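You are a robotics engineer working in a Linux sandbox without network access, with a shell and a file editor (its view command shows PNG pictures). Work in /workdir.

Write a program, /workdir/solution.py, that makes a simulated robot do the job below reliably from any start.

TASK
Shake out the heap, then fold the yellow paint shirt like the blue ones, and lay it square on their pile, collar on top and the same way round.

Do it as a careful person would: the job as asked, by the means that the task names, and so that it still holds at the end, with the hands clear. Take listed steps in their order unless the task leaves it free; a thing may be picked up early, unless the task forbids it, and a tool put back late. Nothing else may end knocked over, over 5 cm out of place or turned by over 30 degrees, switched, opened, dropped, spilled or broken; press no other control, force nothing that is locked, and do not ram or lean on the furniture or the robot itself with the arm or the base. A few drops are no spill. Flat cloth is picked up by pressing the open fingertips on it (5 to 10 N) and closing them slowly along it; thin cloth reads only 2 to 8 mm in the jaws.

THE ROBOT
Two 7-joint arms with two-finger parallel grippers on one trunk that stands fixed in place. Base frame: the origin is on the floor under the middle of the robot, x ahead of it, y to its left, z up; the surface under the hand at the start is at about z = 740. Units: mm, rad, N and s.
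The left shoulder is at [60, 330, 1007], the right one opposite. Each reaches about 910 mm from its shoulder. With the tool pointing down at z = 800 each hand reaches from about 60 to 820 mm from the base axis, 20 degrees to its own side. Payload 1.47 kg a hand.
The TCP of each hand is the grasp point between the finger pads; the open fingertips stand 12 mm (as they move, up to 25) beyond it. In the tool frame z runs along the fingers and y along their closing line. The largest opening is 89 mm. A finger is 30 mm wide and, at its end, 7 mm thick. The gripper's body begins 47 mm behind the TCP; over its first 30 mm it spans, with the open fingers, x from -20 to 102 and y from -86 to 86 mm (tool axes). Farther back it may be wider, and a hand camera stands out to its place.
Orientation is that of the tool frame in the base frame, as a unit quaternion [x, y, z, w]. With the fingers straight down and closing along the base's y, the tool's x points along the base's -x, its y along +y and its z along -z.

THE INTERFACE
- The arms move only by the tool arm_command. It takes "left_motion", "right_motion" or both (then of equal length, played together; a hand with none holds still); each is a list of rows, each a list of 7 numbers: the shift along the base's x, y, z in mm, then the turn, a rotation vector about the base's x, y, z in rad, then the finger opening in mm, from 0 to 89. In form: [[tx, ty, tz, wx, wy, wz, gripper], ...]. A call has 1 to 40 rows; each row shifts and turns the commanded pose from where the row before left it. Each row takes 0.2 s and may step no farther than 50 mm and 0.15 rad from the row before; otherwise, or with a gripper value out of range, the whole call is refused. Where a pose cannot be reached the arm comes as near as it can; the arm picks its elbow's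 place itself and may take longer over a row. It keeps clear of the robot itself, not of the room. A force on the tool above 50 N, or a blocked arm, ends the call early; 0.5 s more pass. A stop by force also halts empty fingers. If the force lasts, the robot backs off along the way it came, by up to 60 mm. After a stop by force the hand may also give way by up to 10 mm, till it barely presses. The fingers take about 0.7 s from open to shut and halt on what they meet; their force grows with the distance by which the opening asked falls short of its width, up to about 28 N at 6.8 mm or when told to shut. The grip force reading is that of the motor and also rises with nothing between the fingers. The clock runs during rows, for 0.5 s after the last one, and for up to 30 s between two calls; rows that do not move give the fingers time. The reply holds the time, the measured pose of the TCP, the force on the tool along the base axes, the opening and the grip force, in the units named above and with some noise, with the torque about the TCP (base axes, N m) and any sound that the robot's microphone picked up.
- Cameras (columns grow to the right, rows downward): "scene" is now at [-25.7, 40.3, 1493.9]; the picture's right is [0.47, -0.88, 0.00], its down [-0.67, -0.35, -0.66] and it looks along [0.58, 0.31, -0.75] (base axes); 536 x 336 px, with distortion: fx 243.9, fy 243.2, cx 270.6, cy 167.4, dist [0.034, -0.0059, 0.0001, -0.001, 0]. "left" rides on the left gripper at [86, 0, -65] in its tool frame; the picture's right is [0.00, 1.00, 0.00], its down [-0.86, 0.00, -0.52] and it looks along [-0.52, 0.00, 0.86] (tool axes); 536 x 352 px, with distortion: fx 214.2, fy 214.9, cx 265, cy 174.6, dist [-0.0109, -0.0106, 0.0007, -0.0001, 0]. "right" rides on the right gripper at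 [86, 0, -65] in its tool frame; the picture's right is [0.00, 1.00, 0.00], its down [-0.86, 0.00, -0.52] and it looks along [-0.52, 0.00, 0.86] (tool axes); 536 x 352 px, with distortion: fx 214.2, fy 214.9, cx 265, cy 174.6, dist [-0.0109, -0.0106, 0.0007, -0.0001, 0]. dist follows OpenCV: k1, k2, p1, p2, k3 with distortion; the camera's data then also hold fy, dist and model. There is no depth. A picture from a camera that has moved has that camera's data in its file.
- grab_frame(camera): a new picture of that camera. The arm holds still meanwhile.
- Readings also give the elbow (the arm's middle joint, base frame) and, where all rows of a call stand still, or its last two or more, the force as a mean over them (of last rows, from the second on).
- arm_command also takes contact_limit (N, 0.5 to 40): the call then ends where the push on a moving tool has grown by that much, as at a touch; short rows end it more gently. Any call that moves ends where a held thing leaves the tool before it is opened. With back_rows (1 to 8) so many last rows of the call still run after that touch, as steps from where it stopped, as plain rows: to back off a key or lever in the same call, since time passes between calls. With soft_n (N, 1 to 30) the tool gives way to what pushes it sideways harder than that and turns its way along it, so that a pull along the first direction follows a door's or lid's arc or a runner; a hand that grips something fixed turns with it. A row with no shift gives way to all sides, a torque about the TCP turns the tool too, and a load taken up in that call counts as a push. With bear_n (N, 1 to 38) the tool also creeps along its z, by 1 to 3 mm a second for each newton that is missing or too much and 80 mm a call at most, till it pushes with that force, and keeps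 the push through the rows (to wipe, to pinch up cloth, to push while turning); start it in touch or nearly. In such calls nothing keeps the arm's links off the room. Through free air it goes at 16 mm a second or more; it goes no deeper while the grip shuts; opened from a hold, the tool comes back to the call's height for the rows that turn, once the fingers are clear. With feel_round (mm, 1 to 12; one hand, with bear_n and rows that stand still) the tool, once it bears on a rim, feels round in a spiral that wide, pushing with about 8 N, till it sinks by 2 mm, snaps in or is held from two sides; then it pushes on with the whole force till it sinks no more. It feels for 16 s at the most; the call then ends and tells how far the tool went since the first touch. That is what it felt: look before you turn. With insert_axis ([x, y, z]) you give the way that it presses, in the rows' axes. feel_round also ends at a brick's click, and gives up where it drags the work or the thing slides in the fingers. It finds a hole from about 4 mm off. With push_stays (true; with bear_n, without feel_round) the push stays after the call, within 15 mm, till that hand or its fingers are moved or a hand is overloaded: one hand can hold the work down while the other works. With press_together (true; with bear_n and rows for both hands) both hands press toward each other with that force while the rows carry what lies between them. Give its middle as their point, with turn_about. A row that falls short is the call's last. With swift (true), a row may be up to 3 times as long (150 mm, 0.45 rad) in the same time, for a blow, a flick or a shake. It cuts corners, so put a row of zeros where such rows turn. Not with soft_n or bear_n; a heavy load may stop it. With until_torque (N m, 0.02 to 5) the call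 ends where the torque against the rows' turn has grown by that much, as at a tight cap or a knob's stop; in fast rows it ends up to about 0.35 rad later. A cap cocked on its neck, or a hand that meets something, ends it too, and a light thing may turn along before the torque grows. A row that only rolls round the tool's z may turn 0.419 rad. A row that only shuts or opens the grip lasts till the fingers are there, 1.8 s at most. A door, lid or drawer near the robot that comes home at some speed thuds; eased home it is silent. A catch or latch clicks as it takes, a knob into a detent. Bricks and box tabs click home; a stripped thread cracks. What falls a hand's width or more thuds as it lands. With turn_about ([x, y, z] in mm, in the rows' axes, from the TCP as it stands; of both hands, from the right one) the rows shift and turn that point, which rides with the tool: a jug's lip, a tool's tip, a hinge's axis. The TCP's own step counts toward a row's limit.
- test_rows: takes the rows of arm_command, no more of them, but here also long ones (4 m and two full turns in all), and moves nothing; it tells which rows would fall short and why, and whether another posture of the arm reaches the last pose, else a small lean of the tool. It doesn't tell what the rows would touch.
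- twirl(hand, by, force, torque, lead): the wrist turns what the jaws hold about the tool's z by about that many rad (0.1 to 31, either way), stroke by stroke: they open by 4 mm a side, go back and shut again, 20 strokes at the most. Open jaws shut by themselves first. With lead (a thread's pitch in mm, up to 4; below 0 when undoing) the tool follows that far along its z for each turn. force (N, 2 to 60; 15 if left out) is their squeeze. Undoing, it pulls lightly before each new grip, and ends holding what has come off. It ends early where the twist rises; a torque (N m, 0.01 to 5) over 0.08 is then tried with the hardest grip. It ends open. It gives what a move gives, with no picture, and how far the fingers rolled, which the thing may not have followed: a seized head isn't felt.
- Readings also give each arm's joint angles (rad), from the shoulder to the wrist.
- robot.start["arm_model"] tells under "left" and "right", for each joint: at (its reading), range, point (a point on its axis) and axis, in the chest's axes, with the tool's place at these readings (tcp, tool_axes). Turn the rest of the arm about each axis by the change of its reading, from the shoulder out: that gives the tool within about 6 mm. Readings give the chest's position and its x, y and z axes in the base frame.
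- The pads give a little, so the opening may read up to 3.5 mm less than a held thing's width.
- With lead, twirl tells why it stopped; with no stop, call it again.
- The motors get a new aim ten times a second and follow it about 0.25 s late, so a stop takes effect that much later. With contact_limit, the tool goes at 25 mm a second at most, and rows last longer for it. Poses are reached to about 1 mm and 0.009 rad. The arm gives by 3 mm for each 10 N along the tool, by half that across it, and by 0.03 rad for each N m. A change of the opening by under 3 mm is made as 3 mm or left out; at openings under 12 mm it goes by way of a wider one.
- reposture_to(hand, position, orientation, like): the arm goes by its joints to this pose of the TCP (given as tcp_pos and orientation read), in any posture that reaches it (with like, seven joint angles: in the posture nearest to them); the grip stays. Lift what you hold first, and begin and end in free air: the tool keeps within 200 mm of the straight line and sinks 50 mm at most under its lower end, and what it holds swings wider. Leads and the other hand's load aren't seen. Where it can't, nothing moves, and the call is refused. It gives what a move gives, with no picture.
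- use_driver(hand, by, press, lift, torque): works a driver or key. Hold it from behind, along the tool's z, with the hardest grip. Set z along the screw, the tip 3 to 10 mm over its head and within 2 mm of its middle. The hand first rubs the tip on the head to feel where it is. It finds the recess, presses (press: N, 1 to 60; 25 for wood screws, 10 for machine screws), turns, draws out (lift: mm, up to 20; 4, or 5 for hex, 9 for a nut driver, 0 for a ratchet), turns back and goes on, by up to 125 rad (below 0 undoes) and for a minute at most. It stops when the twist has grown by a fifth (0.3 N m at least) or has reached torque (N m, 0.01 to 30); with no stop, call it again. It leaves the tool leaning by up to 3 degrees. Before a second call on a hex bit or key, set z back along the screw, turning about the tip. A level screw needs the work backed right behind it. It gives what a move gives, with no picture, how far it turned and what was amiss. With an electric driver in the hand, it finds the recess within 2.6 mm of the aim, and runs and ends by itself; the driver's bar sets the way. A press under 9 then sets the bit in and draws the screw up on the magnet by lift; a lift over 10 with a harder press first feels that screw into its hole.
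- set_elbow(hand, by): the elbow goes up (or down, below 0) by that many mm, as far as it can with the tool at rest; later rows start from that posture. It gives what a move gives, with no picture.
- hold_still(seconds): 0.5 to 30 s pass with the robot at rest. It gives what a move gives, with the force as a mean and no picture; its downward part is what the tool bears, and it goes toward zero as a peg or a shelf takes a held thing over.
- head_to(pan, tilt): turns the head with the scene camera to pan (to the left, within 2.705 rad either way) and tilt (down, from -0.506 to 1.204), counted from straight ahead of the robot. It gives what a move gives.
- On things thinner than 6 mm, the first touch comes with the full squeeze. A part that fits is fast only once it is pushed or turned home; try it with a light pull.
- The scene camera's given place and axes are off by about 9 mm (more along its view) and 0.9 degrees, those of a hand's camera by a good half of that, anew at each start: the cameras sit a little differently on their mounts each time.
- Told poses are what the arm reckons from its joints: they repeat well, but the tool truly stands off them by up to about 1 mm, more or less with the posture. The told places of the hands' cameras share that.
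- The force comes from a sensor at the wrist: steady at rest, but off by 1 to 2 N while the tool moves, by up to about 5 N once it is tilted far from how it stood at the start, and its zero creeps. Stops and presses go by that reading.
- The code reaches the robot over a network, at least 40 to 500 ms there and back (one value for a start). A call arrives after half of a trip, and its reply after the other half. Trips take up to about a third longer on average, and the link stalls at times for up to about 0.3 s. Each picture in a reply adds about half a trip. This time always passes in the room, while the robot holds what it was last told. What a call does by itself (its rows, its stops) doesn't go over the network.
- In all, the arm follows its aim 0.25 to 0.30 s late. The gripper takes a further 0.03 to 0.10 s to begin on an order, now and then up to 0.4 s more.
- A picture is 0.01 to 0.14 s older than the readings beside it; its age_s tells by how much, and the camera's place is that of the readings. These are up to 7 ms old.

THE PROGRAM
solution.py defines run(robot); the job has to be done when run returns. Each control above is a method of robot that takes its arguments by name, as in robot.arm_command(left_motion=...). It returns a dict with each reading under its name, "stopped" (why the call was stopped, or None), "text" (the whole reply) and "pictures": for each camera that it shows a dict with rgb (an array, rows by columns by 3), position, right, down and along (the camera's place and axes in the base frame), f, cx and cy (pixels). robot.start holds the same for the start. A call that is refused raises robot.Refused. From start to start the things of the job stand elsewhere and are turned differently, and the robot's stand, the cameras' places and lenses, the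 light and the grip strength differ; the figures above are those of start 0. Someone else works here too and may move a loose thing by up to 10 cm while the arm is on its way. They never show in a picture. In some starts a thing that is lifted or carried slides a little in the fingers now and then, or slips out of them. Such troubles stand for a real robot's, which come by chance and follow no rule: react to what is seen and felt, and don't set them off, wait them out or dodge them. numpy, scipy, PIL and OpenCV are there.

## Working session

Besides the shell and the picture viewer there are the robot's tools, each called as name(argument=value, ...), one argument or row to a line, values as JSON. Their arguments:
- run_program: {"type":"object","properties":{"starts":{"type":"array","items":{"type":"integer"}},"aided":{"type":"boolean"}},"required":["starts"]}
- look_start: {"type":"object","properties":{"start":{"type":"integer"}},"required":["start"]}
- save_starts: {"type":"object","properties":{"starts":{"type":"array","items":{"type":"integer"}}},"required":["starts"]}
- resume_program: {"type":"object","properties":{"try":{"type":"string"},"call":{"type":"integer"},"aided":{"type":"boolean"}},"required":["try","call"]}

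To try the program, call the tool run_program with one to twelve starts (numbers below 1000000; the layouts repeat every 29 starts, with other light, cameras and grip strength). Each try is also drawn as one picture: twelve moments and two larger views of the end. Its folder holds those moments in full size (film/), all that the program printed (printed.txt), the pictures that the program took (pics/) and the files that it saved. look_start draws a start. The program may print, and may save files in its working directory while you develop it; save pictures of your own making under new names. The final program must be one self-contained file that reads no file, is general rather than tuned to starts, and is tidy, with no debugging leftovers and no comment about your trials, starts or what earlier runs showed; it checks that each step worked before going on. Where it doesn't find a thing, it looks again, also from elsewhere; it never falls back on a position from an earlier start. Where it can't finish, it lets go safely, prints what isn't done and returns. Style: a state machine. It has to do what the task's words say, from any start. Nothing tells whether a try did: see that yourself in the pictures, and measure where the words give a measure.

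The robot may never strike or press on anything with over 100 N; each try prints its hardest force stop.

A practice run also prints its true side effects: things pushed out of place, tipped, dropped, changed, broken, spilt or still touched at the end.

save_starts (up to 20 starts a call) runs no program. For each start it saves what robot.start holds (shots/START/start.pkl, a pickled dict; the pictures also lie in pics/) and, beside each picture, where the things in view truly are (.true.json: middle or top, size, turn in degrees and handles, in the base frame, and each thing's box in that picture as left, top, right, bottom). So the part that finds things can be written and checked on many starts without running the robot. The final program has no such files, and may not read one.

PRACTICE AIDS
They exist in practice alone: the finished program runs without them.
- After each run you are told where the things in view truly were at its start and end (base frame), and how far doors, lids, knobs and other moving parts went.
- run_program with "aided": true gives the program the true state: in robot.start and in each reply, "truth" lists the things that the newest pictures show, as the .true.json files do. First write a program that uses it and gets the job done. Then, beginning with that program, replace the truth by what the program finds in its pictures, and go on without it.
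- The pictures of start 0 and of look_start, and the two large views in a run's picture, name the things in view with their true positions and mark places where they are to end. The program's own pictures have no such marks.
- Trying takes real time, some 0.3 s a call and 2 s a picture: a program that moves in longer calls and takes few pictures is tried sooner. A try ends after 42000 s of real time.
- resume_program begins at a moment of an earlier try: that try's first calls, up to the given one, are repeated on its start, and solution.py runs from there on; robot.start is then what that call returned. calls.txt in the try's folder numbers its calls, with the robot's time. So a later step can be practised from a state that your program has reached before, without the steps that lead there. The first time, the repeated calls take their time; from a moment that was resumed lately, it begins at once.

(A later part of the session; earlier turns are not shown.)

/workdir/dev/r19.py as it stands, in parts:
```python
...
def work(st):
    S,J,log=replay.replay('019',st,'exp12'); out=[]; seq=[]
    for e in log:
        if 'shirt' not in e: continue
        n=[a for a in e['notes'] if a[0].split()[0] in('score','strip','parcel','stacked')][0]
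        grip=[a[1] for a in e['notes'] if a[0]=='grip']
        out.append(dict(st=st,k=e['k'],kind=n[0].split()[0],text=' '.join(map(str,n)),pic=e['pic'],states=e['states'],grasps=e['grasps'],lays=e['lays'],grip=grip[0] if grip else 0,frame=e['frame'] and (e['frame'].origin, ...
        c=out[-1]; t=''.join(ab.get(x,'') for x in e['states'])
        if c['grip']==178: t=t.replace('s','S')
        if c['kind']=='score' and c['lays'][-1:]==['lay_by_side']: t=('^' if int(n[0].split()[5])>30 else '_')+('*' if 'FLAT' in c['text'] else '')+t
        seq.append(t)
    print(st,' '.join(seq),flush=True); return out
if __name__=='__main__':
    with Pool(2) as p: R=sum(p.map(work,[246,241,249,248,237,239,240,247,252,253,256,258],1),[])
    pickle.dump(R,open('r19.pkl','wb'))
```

run_program(
  starts=[261,262,263,271,274,275,279,283,284,286,287,288],
)

```text
start 261: the program ran to its end; ended at 217 s after 73 calls; force stops 0; side effects: none; picture: runs/020_start261/film.png
truly, at the start (base frame, mm): yellow paint shirt middle [528.0, 429.0, 772.0], its own corners (two of the hem, then the upper outer ends) [[449.0, 425.0, 741.0], [521.0, 433.0, 741.0], [577.0, 331.0, 741.0], [473.0, 506.0, 741.0]], the middle of its top edge [612.0, 407.0, 745.0], 20% lying open; folded paint shirt middle [397.0, 31.0, 771.0], turned -97.0 degrees; folded paint shirt middle [407.0, 28.0, 750.0], turned -99.0 degrees; shirt basket middle [741.0, 3.0, 782.0], turned -178.0 degrees; thin pin middle [336.0, 835.0, 774.0], turned 90.0 degrees; thick pin middle [375.0, 836.0, 774.0], turned 90.0 degrees; thick pin middle [414.0, 835.0, 774.0], turned 90.0 degrees
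truly, at the end (base frame, mm): yellow paint shirt middle [388.0, 42.0, 796.0], its own corners (two of the hem, then the upper outer ends) [[497.0, 129.0, 785.0], [439.0, -5.0, 786.0], [420.0, 28.0, 809.0], [419.0, 19.0, 791.0]], the middle of its top edge [502.0, 25.0, 783.0], 30% lying open; folded paint shirt middle [397.0, 31.0, 771.0], turned -97.0 degrees; folded paint shirt middle [407.0, 28.0, 750.0], turned -99.0 degrees
On the pile: 187 x 227 mm, edges within 7 mm, 9 mm sticking out.
Done.

start 262: the program ran to its end; ended at 804 s after 259 calls; force stops 0; side effects: none; picture: runs/020_start262/film.png
truly, at the start (base frame, mm): yellow paint shirt middle [472.0, 361.0, 772.0], its own corners (two of the hem, then the upper outer ends) [[551.0, 365.0, 741.0], [479.0, 357.0, 741.0], [423.0, 459.0, 741.0], [527.0, 284.0, 741.0]], the middle of its top edge [388.0, 383.0, 745.0], 20% lying open; folded paint shirt middle [361.0, 65.0, 771.0], turned -78.0 degrees; folded paint shirt middle [371.0, 78.0, 750.0], turned -80.0 degrees; shirt basket middle [690.0, -41.0, 782.0], turned 178.0 degrees; thick pin middle [364.0, 785.0, 774.0], turned 90.0 degrees; thick pin middle [325.0, 786.0, 774.0], turned 90.0 degrees; thin pin middle [286.0, 785.0, 774.0], turned 90.0 degrees; thin pin middle [405.0, 826.0, 774.0], turned 90.0 degrees; thin pin middle [365.0, 826.0, 774.0], turned 90.0 degrees
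truly, at the end (base frame, mm): yellow paint shirt middle [350.0, 69.0, 798.0], its own corners (two of the hem, then the upper outer ends) [[409.0, 163.0, 784.0], [423.0, 17.0, 790.0], [400.0, 74.0, 811.0], [372.0, 64.0, 786.0]], the middle of its top edge [457.0, 118.0, 783.0], 28% lying open; folded paint shirt middle [358.0, 65.0, 771.0], turned -77.0 degrees; folded paint shirt middle [368.0, 77.0, 750.0], turned -80.0 degrees; shirt basket middle [690.0, -41.0, 782.0], turned 178.0 degrees
On the pile: 187 x 237 mm, edges within 11 mm, 23 mm sticking out.
lay_by_ends broke off: a hand stayed 73 mm short of its place
On the pile: 185 x 225 mm, edges within 7 mm, 9 mm sticking out.
Done.

start 263: the program ran to its end; ended at 198 s after 64 calls; force stops 0; side effects: none; picture: runs/020_start263/film.png
truly, at the start (base frame, mm): yellow paint shirt middle [522.0, 361.0, 772.0], its own corners (two of the hem, then the upper outer ends) [[601.0, 366.0, 741.0], [529.0, 357.0, 741.0], [472.0, 459.0, 741.0], [577.0, 284.0, 741.0]], the middle of its top edge [438.0, 383.0, 745.0], 20% lying open; folded paint shirt middle [393.0, -2.0, 771.0], turned -88.0 degrees; folded paint shirt middle [403.0, 3.0, 750.0], turned -91.0 degrees; thin pin middle [336.0, 785.0, 774.0], turned 90.0 degrees; thick pin middle [375.0, 786.0, 774.0], turned 90.0 degrees; thick pin middle [414.0, 785.0, 774.0], turned 90.0 degrees; shirt basket middle [740.0, -55.0, 782.0], turned -180.0 degrees
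truly, at the end (base frame, mm): yellow paint shirt middle [379.0, 6.0, 795.0], its own corners (two of the hem, then the upper outer ends) [[470.0, 118.0, 768.0], [449.0, -30.0, 786.0], [406.0, -10.0, 806.0], [380.0, -5.0, 792.0]], the middle of its top edge [490.0, 13.0, 783.0], 28% lying open; folded paint shirt middle [393.0, -2.0, 771.0], turned -88.0 degrees; folded paint shirt middle [403.0, 3.0, 750.0], turned -91.0 degrees
stack broke off: stopped in row 4 (left hand): the arm was blocked (arm near the other arm); the commanded 
On the pile: 185 x 222 mm, edges within 10 mm, 12 mm sticking out.
Done.

start 271: the program ran to its end; ended at 166 s after 55 calls; force stops 0; side effects: none; picture: runs/020_start271/film.png
truly, at the start (base frame, mm): yellow paint shirt middle [478.0, 429.0, 772.0], its own corners (two of the hem, then the upper outer ends) [[399.0, 425.0, 741.0], [471.0, 433.0, 741.0], [527.0, 331.0, 741.0], [423.0, 506.0, 741.0]], the middle of its top edge [562.0, 407.0, 745.0], 20% lying open; folded paint shirt middle [382.0, 15.0, 771.0], turned -87.0 degrees; folded paint shirt middle [394.0, 20.0, 750.0], turned -90.0 degrees; shirt basket middle [690.0, -5.0, 782.0], turned -180.0 degrees; thick pin middle [364.0, 835.0, 774.0], turned 90.0 degrees
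truly, at the end (base frame, mm): yellow paint shirt middle [369.0, 19.0, 797.0], its own corners (two of the hem, then the upper outer ends) [[482.0, 88.0, 787.0], [471.0, -34.0, 783.0], [419.0, 64.0, 807.0], [371.0, -11.0, 797.0]], the middle of its top edge [475.0, 25.0, 784.0], 26% lying open; folded paint shirt middle [382.0, 15.0, 771.0], turned -87.0 degrees; folded paint shirt middle [394.0, 20.0, 750.0], turned -90.0 degrees
On the pile: 172 x 209 mm, edges within 14 mm, 14 mm sticking out.
Done.

start 274: the program ran to its end; ended at 1336 s after 462 calls; force stops 0; side effects: none; picture: runs/020_start274/film.png
truly, at the start (base frame, mm): yellow paint shirt middle [522.0, 411.0, 772.0], its own corners (two of the hem, then the upper outer ends) [[601.0, 416.0, 741.0], [529.0, 407.0, 741.0], [472.0, 509.0, 741.0], [577.0, 334.0, 741.0]], the middle of its top edge [438.0, 433.0, 745.0], 20% lying open; folded paint shirt middle [418.0, 31.0, 771.0], turned -99.0 degrees; folded paint shirt middle [428.0, 27.0, 750.0], turned -101.0 degrees; thin pin middle [336.0, 835.0, 774.0], turned 90.0 degrees; thick pin middle [414.0, 835.0, 774.0], turned 90.0 degrees; thick pin middle [375.0, 836.0, 774.0], turned 90.0 degrees; thin pin middle [415.0, 876.0, 774.0], turned 90.0 degrees; pin block middle [395.0, 855.0, 753.0], turned -90.0 degrees; thin pin middle [455.0, 876.0, 774.0], turned 90.0 degrees; thick pin middle [335.0, 876.0, 774.0], turned 90.0 degrees; guide peg middle [374.0, 875.0, 765.0], turned 90.0 degrees
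truly, at the end (base frame, mm): yellow paint shirt middle [407.0, 437.0, 756.0], its own corners (two of the hem, then the upper outer ends) [[391.0, 430.0, 744.0], [344.0, 203.0, 742.0], [343.0, 283.0, 747.0], [508.0, 681.0, 749.0]], the middle of its top edge [420.0, 470.0, 751.0], 40% lying open; folded paint shirt middle [418.0, 31.0, 771.0], turned -99.0 degrees; folded paint shirt middle [428.0, 27.0, 750.0], turned -101.0 degrees
On the pile: 188 x 237 mm, edges within 20 mm, 23 mm sticking out.
On the pile: 174 x 233 mm, edges within 13 mm, 14 mm sticking out.
On the pile: 181 x 236 mm, edges within 7 mm, 30 mm sticking out.
On the pile: 178 x 239 mm, edges within 10 mm, 16 mm sticking out.
Not done: the yellow shirt does not lie neatly folded and square on the pile.

start 275: the program ran to its end; ended at 1141 s after 342 calls; force stops 0; side effects: none; picture: runs/020_start275/film.png
truly, at the start (base frame, mm): yellow paint shirt middle [522.0, 411.0, 772.0], its own corners (two of the hem, then the upper outer ends) [[601.0, 416.0, 741.0], [529.0, 407.0, 741.0], [472.0, 509.0, 741.0], [577.0, 334.0, 741.0]], the middle of its top edge [438.0, 433.0, 745.0], 20% lying open; folded paint shirt middle [425.0, 121.0, 771.0], turned -92.0 degrees; folded paint shirt middle [435.0, 122.0, 750.0], turned -95.0 degrees; shirt basket middle [741.0, 12.0, 782.0], turned -180.0 degrees; thick pin middle [414.0, 835.0, 774.0], turned 90.0 degrees; thick pin middle [375.0, 836.0, 774.0], turned 90.0 degrees; thin pin middle [336.0, 835.0, 774.0], turned 90.0 degrees
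truly, at the end (base frame, mm): yellow paint shirt middle [424.0, 447.0, 748.0], its own corners (two of the hem, then the upper outer ends) [[518.0, 700.0, 747.0], [557.0, 460.0, 742.0], [285.0, 299.0, 743.0], [617.0, 458.0, 743.0]], the middle of its top edge [423.0, 286.0, 743.0], 51% lying open; folded paint shirt middle [425.0, 121.0, 771.0], turned -92.0 degrees; folded paint shirt middle [435.0, 122.0, 750.0], turned -95.0 degrees
lay_by_ends broke off: the cloth is not in the right hand
lay_by_side broke off: the fingers met something above the table
lay_by_side broke off: a hand stayed 48 mm short of its place
lay_by_ends broke off: stopped in row 3 (right hand): the arm was blocked; the commanded pose is now the measured
recover broke off: a hand stayed 554 mm short of its place
recover broke off: a hand stayed 553 mm short of its place
recover broke off: a hand stayed 552 mm short of its place
recover broke off: a hand stayed 551 mm short of its place
recover broke off: a hand stayed 533 mm short of its place
lay_by_side broke off: a hand stayed 48 mm short of its place
Not done: the yellow shirt does not lie neatly folded and square on the pile.

start 279: the program ran to its end; ended at 1229 s after 434 calls; force stops 0; side effects: none; picture: runs/020_start279/film.png
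truly, at the start (base frame, mm): yellow paint shirt middle [522.0, 411.0, 772.0], its own corners (two of the hem, then the upper outer ends) [[601.0, 416.0, 741.0], [529.0, 407.0, 741.0], [472.0, 509.0, 741.0], [577.0, 334.0, 741.0]], the middle of its top edge [438.0, 433.0, 745.0], 20% lying open; folded paint shirt middle [418.0, 61.0, 771.0], turned -97.0 degrees; folded paint shirt middle [428.0, 57.0, 750.0], turned -99.0 degrees; thin pin middle [336.0, 835.0, 774.0], turned 90.0 degrees
truly, at the end (base frame, mm): yellow paint shirt middle [409.0, 68.0, 797.0], its own corners (two of the hem, then the upper outer ends) [[482.0, 145.0, 786.0], [457.0, -10.0, 795.0], [463.0, 57.0, 794.0], [440.0, 81.0, 794.0]], the middle of its top edge [528.0, 79.0, 783.0], 28% lying open; folded paint shirt middle [413.0, 61.0, 771.0], turned -96.0 degrees; folded paint shirt middle [423.0, 59.0, 750.0], turned -99.0 degrees
On the pile: 181 x 237 mm, edges within 7 mm, 16 mm sticking out.
On the pile: 205 x 239 mm, edges within 20 mm, 16 mm sticking out.
fold_in_half broke off: a hand stayed 50 mm short of its place
The strip is untidy: 155 x 462 mm, 49 mm sticking out.
On the pile: 205 x 232 mm, edges within 28 mm, 17 mm sticking out.
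On the pile: 192 x 228 mm, edges within 13 mm, 11 mm sticking out.
Done.

start 283: the program ran to its end; ended at 722 s after 253 calls; force stops 0; side effects: none; picture: runs/020_start283/film.png
truly, at the start (base frame, mm): yellow paint shirt middle [472.0, 361.0, 772.0], its own corners (two of the hem, then the upper outer ends) [[551.0, 366.0, 741.0], [479.0, 357.0, 741.0], [422.0, 459.0, 741.0], [527.0, 284.0, 741.0]], the middle of its top edge [388.0, 383.0, 745.0], 20% lying open; folded paint shirt middle [349.0, -25.0, 771.0], turned -97.0 degrees; folded paint shirt middle [359.0, -28.0, 750.0], turned -99.0 degrees; shirt basket middle [690.0, -55.0, 782.0], turned -180.0 degrees; thick pin middle [364.0, 785.0, 774.0], turned 90.0 degrees
truly, at the end (base frame, mm): yellow paint shirt middle [336.0, -20.0, 799.0], its own corners (two of the hem, then the upper outer ends) [[444.0, 25.0, 783.0], [414.0, -80.0, 789.0], [388.0, 6.0, 803.0], [347.0, -61.0, 803.0]], the middle of its top edge [438.0, -17.0, 785.0], 26% lying open; folded paint shirt middle [346.0, -24.0, 771.0], turned -97.0 degrees; folded paint shirt middle [356.0, -27.0, 750.0], turned -99.0 degrees
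On the pile: 194 x 223 mm, edges within 13 mm, 15 mm sticking out.
stack broke off: stopped in row 5 (left hand): the arm was blocked (arm near the other arm); the commanded 
stack broke off: stopped in row 2 (left hand): the arm was blocked (arm near the other arm); the commanded 
stack broke off: stopped in row 2 (left hand): the arm was blocked (arm near the other arm); the commanded 
assess broke off: stopped in row 2 (left hand): the arm was blocked (arm near the other arm); the commanded 
assess broke off: stopped in row 2 (left hand): the arm was blocked (arm near the other arm); the commanded 
lay_by_side broke off: the fingers met something above the table
On the pile: 174 x 218 mm, edges within 11 mm, 13 mm sticking out.
Done.

start 284: the program ran to its end; ended at 836 s after 271 calls; force stops 0; side effects: none; picture: runs/020_start284/film.png
truly, at the start (base frame, mm): yellow paint shirt middle [528.0, 429.0, 772.0], its own corners (two of the hem, then the upper outer ends) [[449.0, 425.0, 741.0], [521.0, 433.0, 741.0], [577.0, 331.0, 741.0], [473.0, 506.0, 741.0]], the middle of its top edge [612.0, 407.0, 745.0], 20% lying open; folded paint shirt middle [419.0, 89.0, 771.0], turned -76.0 degrees; folded paint shirt middle [429.0, 101.0, 750.0], turned -79.0 degrees
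truly, at the end (base frame, mm): yellow paint shirt middle [412.0, 91.0, 797.0], its own corners (two of the hem, then the upper outer ends) [[473.0, 163.0, 784.0], [483.0, 67.0, 783.0], [482.0, 128.0, 794.0], [438.0, 69.0, 797.0]], the middle of its top edge [525.0, 130.0, 780.0], 28% lying open; folded paint shirt middle [415.0, 88.0, 771.0], turned -76.0 degrees; folded paint shirt middle [425.0, 101.0, 750.0], turned -79.0 degrees
stack broke off: stopped in row 4 (left hand): the arm was blocked (arm near the other arm); the commanded 
stack broke off: stopped in row 4 (left hand): the arm was blocked (arm near the other arm); the commanded 
stack broke off: stopped in row 2 (left hand): the arm was blocked (arm near the other arm); the commanded 
assess broke off: stopped in row 2 (left hand): the arm was blocked (arm near the other arm); the commanded 
On the pile: 169 x 220 mm, edges within 14 mm, 27 mm sticking out.
On the pile: 192 x 230 mm, edges within 7 mm, 11 mm sticking out.
Done.

start 286: the program ran to its end; ended at 186 s after 64 calls; force stops 0; side effects: none; picture: runs/020_start286/film.png
truly, at the start (base frame, mm): yellow paint shirt middle [478.0, 379.0, 772.0], its own corners (two of the hem, then the upper outer ends) [[399.0, 375.0, 741.0], [471.0, 383.0, 741.0], [527.0, 281.0, 741.0], [423.0, 456.0, 741.0]], the middle of its top edge [562.0, 357.0, 745.0], 20% lying open; folded paint shirt middle [351.0, -27.0, 771.0], turned -92.0 degrees; folded paint shirt middle [361.0, -26.0, 750.0], turned -94.0 degrees; shirt basket middle [690.0, -55.0, 782.0], turned 180.0 degrees; thick pin middle [364.0, 785.0, 774.0], turned 90.0 degrees; thick pin middle [325.0, 786.0, 774.0], turned 90.0 degrees; thin pin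 middle [286.0, 785.0, 774.0], turned 90.0 degrees
truly, at the end (base frame, mm): yellow paint shirt middle [342.0, -21.0, 798.0], its own corners (two of the hem, then the upper outer ends) [[438.0, 52.0, 783.0], [412.0, -92.0, 783.0], [370.0, -13.0, 810.0], [342.0, -5.0, 795.0]], the middle of its top edge [454.0, -2.0, 783.0], 27% lying open; folded paint shirt middle [348.0, -27.0, 771.0], turned -91.0 degrees; folded paint shirt middle [358.0, -25.0, 750.0], turned -94.0 degrees
On the pile: 186 x 215 mm, edges within 10 mm, 10 mm sticking out.
Done.

start 287: the program ran to its end; ended at 1304 s after 432 calls; force stops 0; side effects: none; picture: runs/020_start287/film.png
truly, at the start (base frame, mm): yellow paint shirt middle [472.0, 411.0, 772.0], its own corners (two of the hem, then the upper outer ends) [[551.0, 415.0, 741.0], [479.0, 407.0, 741.0], [423.0, 509.0, 741.0], [527.0, 334.0, 741.0]], the middle of its top edge [388.0, 433.0, 745.0], 20% lying open; folded paint shirt middle [369.0, 85.0, 771.0], turned -72.0 degrees; folded paint shirt middle [378.0, 95.0, 750.0], turned -74.0 degrees; shirt basket middle [697.0, 10.0, 782.0], turned 179.0 degrees
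truly, at the end (base frame, mm): yellow paint shirt middle [401.0, 460.0, 750.0], its own corners (two of the hem, then the upper outer ends) [[395.0, 600.0, 764.0], [363.0, 324.0, 760.0], [484.0, 268.0, 741.0], [381.0, 606.0, 741.0]], the middle of its top edge [562.0, 507.0, 747.0], 54% lying open; folded paint shirt middle [370.0, 85.0, 771.0], turned -72.0 degrees; folded paint shirt middle [378.0, 95.0, 750.0], turned -74.0 degrees
lay_by_side broke off: the fingers met something above the table
lay_by_side broke off: a hand stayed 58 mm short of its place
assess broke off: a hand stayed 467 mm short of its place
assess broke off: a hand stayed 446 mm short of its place
lay_by_ends broke off: the cloth is not in the right hand
stack broke off: the cloth is not in the left hand
On the pile: 185 x 227 mm, edges within 18 mm, 14 mm sticking out.
lay_by_ends broke off: a hand stayed 79 mm short of its place
On the pile: 185 x 225 mm, edges within 10 mm, 19 mm sticking out.
lay_by_ends broke off: the fingers met something above the table
Not done: the yellow shirt does not lie neatly folded and square on the pile.

start 288: the program ran to its end; ended at 1111 s after 352 calls; force stops 0; side effects: none; picture: runs/020_start288/film.png
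truly, at the start (base frame, mm): yellow paint shirt middle [522.0, 411.0, 772.0], its own corners (two of the hem, then the upper outer ends) [[601.0, 415.0, 741.0], [529.0, 407.0, 741.0], [473.0, 509.0, 741.0], [577.0, 334.0, 741.0]], the middle of its top edge [438.0, 433.0, 745.0], 20% lying open; folded paint shirt middle [393.0, 72.0, 771.0], turned -90.0 degrees; folded paint shirt middle [403.0, 74.0, 750.0], turned -93.0 degrees; shirt basket middle [736.0, 31.0, 782.0], turned 180.0 degrees; thin pin middle [336.0, 835.0, 774.0], turned 90.0 degrees; thick pin middle [414.0, 835.0, 774.0], turned 90.0 degrees; thick pin middle [375.0, 836.0, 774.0], turned 90.0 degrees
truly, at the end (base frame, mm): yellow paint shirt middle [374.0, 85.0, 797.0], its own corners (two of the hem, then the upper outer ends) [[471.0, 134.0, 785.0], [449.0, 52.0, 806.0], [425.0, 84.0, 812.0], [395.0, 88.0, 794.0]], the middle of its top edge [481.0, 106.0, 788.0], 26% lying open; folded paint shirt middle [390.0, 72.0, 771.0], turned -89.0 degrees; folded paint shirt middle [400.0, 75.0, 750.0], turned -92.0 degrees
On the pile: 183 x 202 mm, edges within 23 mm, 11 mm sticking out.
On the pile: 174 x 210 mm, edges within 23 mm, 7 mm sticking out.
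Done.
```

```bash
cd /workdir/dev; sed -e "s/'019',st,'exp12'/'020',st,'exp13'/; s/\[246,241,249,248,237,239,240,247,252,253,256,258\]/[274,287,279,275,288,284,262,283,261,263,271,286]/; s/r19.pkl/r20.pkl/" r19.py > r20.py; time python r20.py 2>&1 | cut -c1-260
```

```text
287 e s _s ^s _s ^S _s ^s _O s ^S _s ^S _s _S _O e s _s ^s _s ^S _s ^s _O e e e O s _*F H P !Ou Ou Ou e e e e s _s _*F H P !Ou e e e X
274 e s ^S _*F H P !Ou e e s ^s _*F H P !Ou e e s ^S _*F H P !Ou e e e O O s _s ^S _s ^S _s ^S _O e s _s ^S _s ^S _*F H P !Ou e e s ^s _s _S _s ^s _O X
275 e e e Ou e e e O e e e e s _s ^s _s ^S _s _S _O O O e e e O e e O e e e s _s ^e e O e e e
279 e s ^s _s ^S _*F H P !Ou e e s _s ^*S _*F H P !Ou e e s ^S _*F H !O e e s _s ^s _*F H P !Ou Ou Ou Ou Ou O e e O e s ^S _s ^S _s _S _*F H P 
284 e s ^S _*F H P !Ou Ou O e e s _s ^S _e s _s ^S _O e s _*F H P !Ou e e s _s _*F H P 
288 e s ^s _*F H P !Ou e e s ^s _s ^s _s ^s _O e s _s ^S _s ^S _s ^s _O e s _s ^S _s ^S _s ^s _O e s _s ^S _*F H P 
262 e s ^s _s ^S _*F H P !Ou e e e O e e s ^S _s ^S _s ^S _O e s _s ^s _s ^*S _*F H P 
261 e s ^s _s ^*S _*F H P 
283 e s ^s _*F H P !Ou e e s ^s _*F H P !Ou O e e e e O e e O e e s _s _*F H P 
263 e e s ^S _*F H P 
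271 e s ^s _*F H P 
286 e s _s ^S _*F H P 
real	2m27.353s
user	4m39.246s
sys	0m4.680s
```

```bash
cd /workdir/dev && python endv.py 020:261:397:31:-97 020:262:358:65:-77 020:263:393:-2:-88 020:271:382:15:-87 020:279:413:61:-96 020:283:346:-24:-97 020:284:415:88:-76 020:286:348:-27:-91 020:288:390:72:-89; cat endv.py; cmp /workdir/solution.py /workdir/dev/sol020.py && echo same; wc -l /workdir/solution.py
```

```text
261 187 x 227 bulge 5 edges [-13   0  -6   0] askew 1
262 185 x 225 bulge 5 edges [-10   5  -7   1] askew -1
263 185 x 222 bulge 8 edges [-14  -2  -3  -7] askew 0
271 172 x 209 bulge 6 edges [ -4   0  -7 -13] askew -5
279 192 x 228 bulge 6 edges [-15   7  -1   9] askew 4
283 174 x 218 bulge 6 edges [-2  2 -7 -7] askew -1
284 192 x 230 bulge 5 edges [-9 10  3 13] askew 0
286 186 x 215 bulge 5 edges [-5  7  0 -4] askew -1
288 174 x 210 bulge 4 edges [-15   2 -24 -17] askew 0
"""Last picture of unaided tries in the frame of the true pile: args RUN:start:x:y:yaw"""
from pileview import *
ims=[]
for a in sys.argv[1:]:
    run,st,x,y,yaw=a.split(':'); d=f'/workdir/runs/{run}_start{st}'; fs=sorted(glob.glob(d+'/pics/*left.png')); P=[load_pic(f) for f in fs[:2]+fs[-1:]]
    e=find_mount_error(P[:2],find_front_edge(P[1])); F=Frame([float(x),float(y)],rad(float(yaw)+90)); p=remounted(P[2],e)
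    im=rect(p,F,54,R=150,sc=1.0); cv2.putText(im,st,(3,15),0,.5,(0,0,0)); ims.append(im)
    sh=Shirt(p,TABLE+54); b=sh.box(F.heading); o=F.local(sh.edge)
    print(st,'%.0f x %.0f bulge %.0f'%b[1:4],'edges',np.r_[o.min(0)+FOLDED/2,o.max(0)-FOLDED/2].round().astype(int),'askew %.0f'%np.degrees(b.frame.heading-F.heading))
n=5; ims+=[ims[0]*0]*(-len(ims)%n); cv2.imwrite('/workdir/dev/v.png',np.vstack([np.hstack(ims[i:i+n]) for i in range(0,len(ims),n)]))
same
1228 /workdir/solution.py
```

View /workdir/dev/v.png

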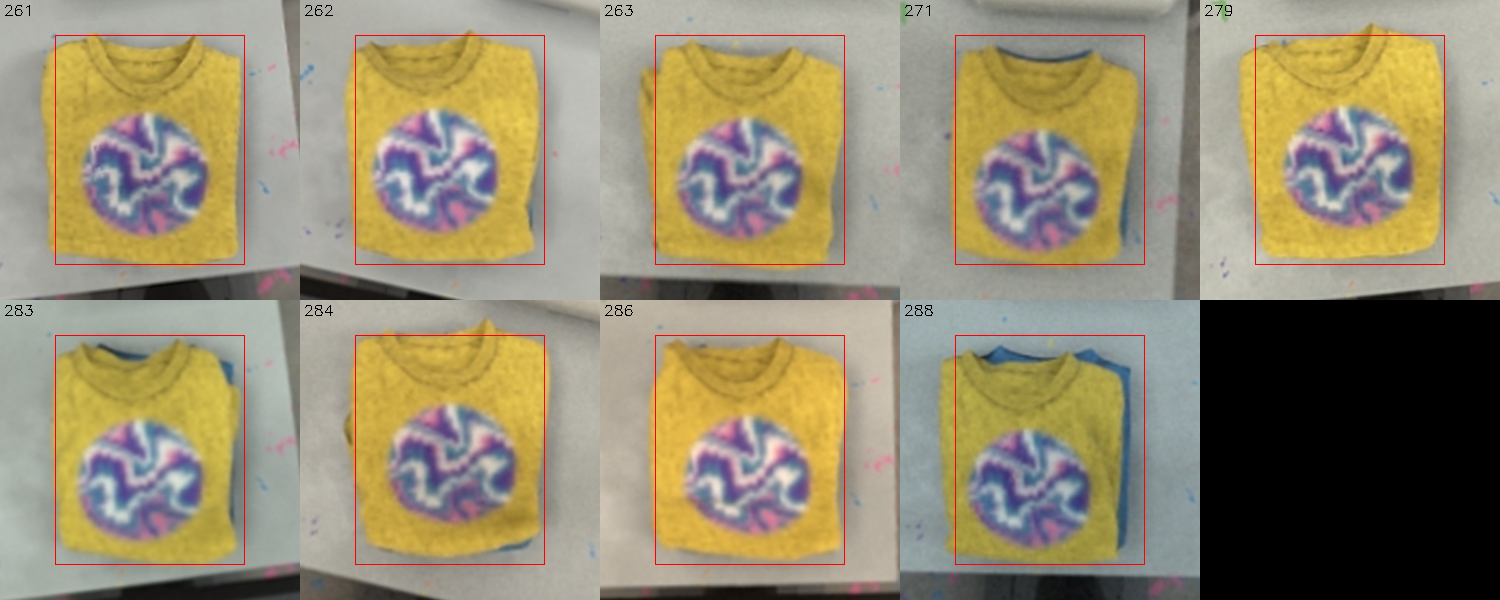

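```bash
cd /workdir/dev && cat r20.py; echo ------; cat v19.py; echo ------; cat tab.py | head -40; echo ------; diff sol019.py sol020.py
```

```text
import replay,pickle,sys,numpy as np
from multiprocessing import Pool
ab=dict(shake_out='O',shake='',lay_by_ends='e',lay_by_side='s',fold_far_side='F',fold_in_half='',stack='H',inspect='P',start_over='!',pick_up='u',give_up='X')
def work(st):
    S,J,log=replay.replay('020',st,'exp13'); out=[]; seq=[]
    for e in log:
        if 'shirt' not in e: continue
        n=[a for a in e['notes'] if a[0].split()[0] in('score','strip','parcel','stacked')][0]
        grip=[a[1] for a in e['notes'] if a[0]=='grip']
        out.append(dict(st=st,k=e['k'],kind=n[0].split()[0],text=' '.join(map(str,n)),pic=e['pic'],states=e['states'],grasps=e['grasps'],lays=e['lays'],grip=grip[0] if grip else 0,frame=e['frame'] and (e['frame'].origin,e['frame'].heading),pile=(J.table.pile.origin,J.table.pile.heading),notes=e['notes']))
        c=out[-1]; t=''.join(ab.get(x,'') for x in e['states'])
        if c['grip']==178: t=t.replace('s','S')
        if c['kind']=='score' and c['lays'][-1:]==['lay_by_side']: t=('^' if int(n[0].split()[5])>30 else '_')+('*' if 'FLAT' in c['text'] else '')+t
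        seq.append(t)
    print(st,' '.join(seq),flush=True); return out
if __name__=='__main__':
    with Pool(2) as p: R=sum(p.map(work,[274,287,279,275,288,284,262,283,261,263,271,286],1),[])
    pickle.dump(R,open('r20.pkl','wb'))
------
import pickle,sys,numpy as np,cv2, main as S, replay
R=pickle.load(open('r19.pkl','rb')); ims=[]
for a in sys.argv[3:]:
    st,ks=a.split(':'); K=[]
    for p in ks.split(','): lo,hi=(p.split('-')*2)[:2]; K+=range(int(lo),int(hi)+1)
    for c in R:
        if c['st']==int(st) and c['k'] in K:
            e=dict(c,shirt=S.Shirt(c['pic']),frame=c['frame'] and S.Frame(*c['frame'])); ims.append(replay.tile(S,e,float(sys.argv[2])))
replay.montage(ims,int(sys.argv[1]))
------
import pickle,numpy as np,cv2, main as S
from scipy.ndimage import white_tophat
from pileview import rect
A=[c for c in pickle.load(open('eg.pkl','rb')) if 'stacked' in c]; R=pickle.load(open('r19.pkl','rb'))
A+=[dict(id=f"{c['st']}:{c['k']}",laid=R[i-3]['pic'],stacked=c['pic'],pile=c['pile']) for i,c in enumerate(R) if c['kind']=='stacked']
out=[]
for c in A:
    P=S.Frame(*c['pile']); t=S.Shirt(c['stacked'],S.TABLE+54); b=t.box(P.heading); o=P.local(t.edge)
    lv=np.arange(o[:,1].min()+2,o[:,1].max(),4); sp=np.array([t.span(P,0,l,3) for l in lv])*[-1,1]
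    th=[white_tophat(sp[:,k],n).max() for n in (19,25) for k in (0,1)]
    sh=S.Shirt(c['laid']); f,sc,_=sh.fit_pattern(S.LAID_HEADING); hc=f.place(S.HEM_CORNER)
    e=f.local(sh.edge); cut=(S.HEM_CORNER@[1,-1]-(e@[1,-1]).max())/2**.5
    out.append((max(th[2:]),c['id'],np.round(th),b.bulge,cut,rect(c['stacked'],P,54,R=140,sc=.7)))
out.sort(key=lambda x:-x[0]); ims=[]
for m,i,th,bu,cut,im in out:
    if len(ims)<24: cv2.putText(im,f'{i} t{m:.0f} b{bu:.0f}',(2,11),0,.4,(0,0,0)); ims.append(im)
print([(i,int(round(cut))) for m,i,th,bu,cut,im in sorted(out,key=lambda x:-x[4])[:12]]); print([(i,th.astype(int).tolist()) for m,i,th,*_ in out[:14]]); print(len(out))
cv2.imwrite('v.png',np.vstack([np.hstack(ims[i:i+8]) for i in range(0,24,8)]))
------
6a7
> from scipy.ndimage import white_tophat
389a391,396
>     def highest_tab(self, frame):
>         """How far any short stretch of either side stands out from the rest of that side."""
>         v = frame.local(self.edge)[:, 1]
>         sides = np.array([self.span(frame, 0, level, 3) for level in np.arange(v.min() + 2, v.max(), 4)]) * [-1, 1]
>         return float(white_tophat(sides, (25, 1)).max())
> 
752c759
< NEAR_FOLD = HALF_STRIP + 3  # from the shirt's middle to the first fold
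---
> NEAR_FOLD = HALF_STRIP + 5.5  # from the shirt's middle to the first fold
845c852,855
<         if not self.lifts or self.lays.count(self.lay_by_side) >= 8:
---
>         if not self.lifts:
>             return self.shake_out
>         if self.lays.count(self.lay_by_side) >= (6 if face_down else 8):  # pleats that last so long do not fall out
>             shirt.corners.sort(key=self.from_sleeve)
850a861,863
>     def from_sleeve(self, corner):
>         return min(length(corner.place - self.frame.place(SLEEVE_TIP * [side, 1])) for side in (1, -1))
> 
853,854c866
<         shirt, tips = self.shirt, [self.frame.place(SLEEVE_TIP * [side, 1]) for side in (1, -1)]
<         from_sleeve = {corner: min(length(corner.place - tip) for tip in tips) for corner in shirt.corners}
---
>         shirt = self.shirt
856c868
<         sleeves = [corner for corner in shirt.corners if from_sleeve[corner] < 90]
---
>         sleeves = [corner for corner in shirt.corners if self.from_sleeve(corner) < 90]
863c875
<             shirt.corners.sort(key=from_sleeve.get)
---
>             shirt.corners.sort(key=self.from_sleeve)
884,885c896,898
<         return (min(shares) > 0.7 and np.abs(near - NEAR_FOLD).max() < 24 and abs(near.mean() - NEAR_FOLD) < 15
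<                 and np.ptp(near) < 32 and abs(self.frame.heading - LAID_HEADING) < rad(20))
---
>         corner_cut = ((HEM_CORNER - self.frame.local(self.shirt.edge)) @ unit(rad(-45))).min()
>         return (min(shares) > 0.7 and corner_cut < 20 and abs(self.frame.heading - LAID_HEADING) < rad(20)
>                 and np.abs(near - NEAR_FOLD).max() < 24 and abs(near.mean() - NEAR_FOLD) < 14 and np.ptp(near) < 32)
1071c1084
<         reach, line = {LEFT: self.grip[0], RIGHT: HEM_GRIP[0]}, {LEFT: NEAR_FOLD + 16, RIGHT: NEAR_FOLD - 5}
---
>         reach, line = {LEFT: self.grip[0], RIGHT: HEM_GRIP[0]}, {LEFT: NEAR_FOLD + 0.15 * lead, RIGHT: NEAR_FOLD - 9}
1130c1143
<         if (np.abs([box.width, box.length] - PARCEL) > [20, 24]).any() or box.bulge > 14 or box.fill < 0.88:
---
>         if (np.abs([box.width, box.length] - PARCEL) > [20, 24]).any() or box.bulge > 18 or box.fill < 0.88:
1157a1171
>         sticking_out = max(box.bulge, shirt.highest_tab(pile)) + 3  # seen from above, the lower layers look smaller
1161c1175
<               f"{box.bulge:.0f} mm sticking out.")
---
>               f"{sticking_out:.0f} mm sticking out.")
1164c1178
<         neat = box.bulge < share * BULGE_LIMIT and box.fill > 0.89
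---
>         neat = sticking_out < BULGE_LIMIT and box.fill > 0.89
```

```bash
cd /workdir && grep -n "def \|^class " solution.py | sed -n 1,200p | awk -F: '{printf "%s:%s | ", $1, $2}' | sed 's/    def //g; s/def //g' | cut -c1-5000; echo; for s in 274 275 287; do echo == $s; wc -l runs/020_start$s/printed.txt; tail -1 runs/020_start$s/calls.txt | cut -c1-100; done
```

```text
23:unit(heading) | 27:heading_of(vector) | 31:wrap(angle, about=0.0, period=2 * np.pi) | 35:length(vector) | 39:axes(heading) | 45:class Frame | 48:__init__(self, origin, heading) | 52:place(self, *uv) | 55:local(self, xy) | 66:to_cell(xy) | 71:from_cell(cell) | 75:disc(radius) | 80:morph(mask, operation, radius) | 84:depth_in(mask) | 88:largest(mask) | 93:contour(mask) | 97:filled(cells) | 101:hull_of(mask) | 105:area(mask) | 109:points(mask, every=1) | 114:resample(polygon, step) | 121:outward_normals(curve, span) | 127:class TopView | 130:__init__(self, picture, height) | 155:find_front_edge(picture) | 169:find_basket_side(picture, front) | 181:find_woodwork_side(picture, front) | 189:find_pile(picture) | 213:camera_axes(picture) | 217:remounted(picture, error) | 224:match_marks(pictures, front) | 244:find_mount_error(pictures, front) | 248:on_table(picture, xy, error) | 253:gaps(shares) | 286:class Corner | 287:__init__(self, place, inward, bluntness) | 290:inside(self, depth) | 294:class Shirt | 297:__init__(self, picture, height=TABLE + 5) | 311:find_corners(self, radius=45) | 323:fit_pattern(self, likely_heading=None) | 361:nearest_edge(self, xy) | 364:far_corners(self, frame) | 370:far_shoulder(self, frame, hem) | 379:nearest_inside(self, xy, depth) | 385:span(self, frame, axis, at, band=12) | 391:highest_tab(self, frame) | 397:box(self, heading) | 431:class Interrupted(Exception) | 435:class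 FellShort(Interrupted) | 439:tool_turn(spin, lean) | 443:bearing(hand, xy) | 447:stretch(hand, tip, lean) | 454:least_lean(hand, tip, wanted=(0, 0), limit=EASY_STRETCH, toward=None) | 460:far_limit(y) | 465:class Pose | 468:__init__(self, hand, tip, spin, opening, lean=None) | 475:to(self, xy, height, spin=None, opening=None, lean=None) | 480:shifted(self, x=0.0, y=0.0, z=0.0, opening=None) | 485:toward(self, other, share) | 486:    mix(a, b) | 492:row_to(self, other) | 495:balls(self) | 502:plan_grasp(hand, xy, ridge, inward=None, turn=0.0, least_tilt=0) | 524:hands_clear(left, right) | 533:raised(poses, height) | 542:class Pair | 545:__init__(self, middle, across, half, inward, gape, cant) | 555:pose(hand, xy, height, across, opening, lean) | 560:at(self, middle, across, height, dodge=0.0) | 567:hem_pair(frame, sides, grip) | 573:class Arms | 576:__init__(self, robot) | 582:measure(self, hand, spin_near, opening) | 590:path_through(self, hands, stations) | 604:move(self, *stations, **options) | 631:raise_elbows(self) | 642:holds(self, hand) | 645:require_hold(self, *hands) | 650:pinch(self, *grasps, feel=False) | 652:    above(height) | 674:letting_go(self) | 682:line_of_hands(self) | 687:class Table | 690:__init__(self, front) | 695:update(self, picture) | 704:spot(self, ahead, along) | 708:steepest(self, xy, span, margin) | 712:has_room(self, grasp, pile_margin=10) | 728:has_room_for(self, pair) | 732:first_with_room(self, grasps) | 736:shaking(poses, times) | 741:flap_stations(pair, side, reach, line) | 762:class Job | 769:__init__(self, robot) | 776:run(self) | 785:after_setback(self, state, reason) | 800:parking(self, y=-170.0) | 803:look(self, xy, height) | 811:look_at_shirt(self, xy, height, level) | 821:survey(self) | 839:assess(self) | 861:from_sleeve(self, corner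) | 864:open_further(self, score, former_area) | 880:lies_face_down(self, in_place) | 887:lies_flat(self, misfit) | 902:usable(self, grasps) | 905:side_grasps(self, side, hem, sleeve, grip) | 918:grasps_by_tip(self, side, hem, tip) | 922:choose_far_side(self, face_down) | 929:choose_side(self) | 946:choose_corner(self, hand, corner, turn=0.0, least_tilt=0) | 951:best_pair(self, pairs) | 961:choose_ends(self, corners) | 966:choose_neighbours(self) | 975:shake_out(self) | 985:pick_up(self) | 997:shake(self) | 1010:hold_up(self, pair, span, slack) | 1025:lay_by_ends(self) | 1035:    pair(right, height, span, rise=0.0) | 1041:    start_for(end, way) | 1056:lay_by_side(self) | 1063:    pair(right, left, span) | 1091:fold_far_side(self) | 1105:    pair(right, left) | 1113:fold_in_half(self) | 1138:stack(self) | 1164:inspect(self) | 1186:start_over(self) | 1189:set_down(self) | 1193:    clear(hand, sideways, away) | 1207:back_off(self) | 1216:recover(self) | 1220:give_up(self) | 1227:run(robot) | 

== 274
5 runs/020_start274/printed.txt
462 1335.7 s grab_frame
== 275
11 runs/020_start275/printed.txt
342 1141.0 s grab_frame
== 287
11 runs/020_start287/printed.txt
432 1303.5 s grab_frame
```

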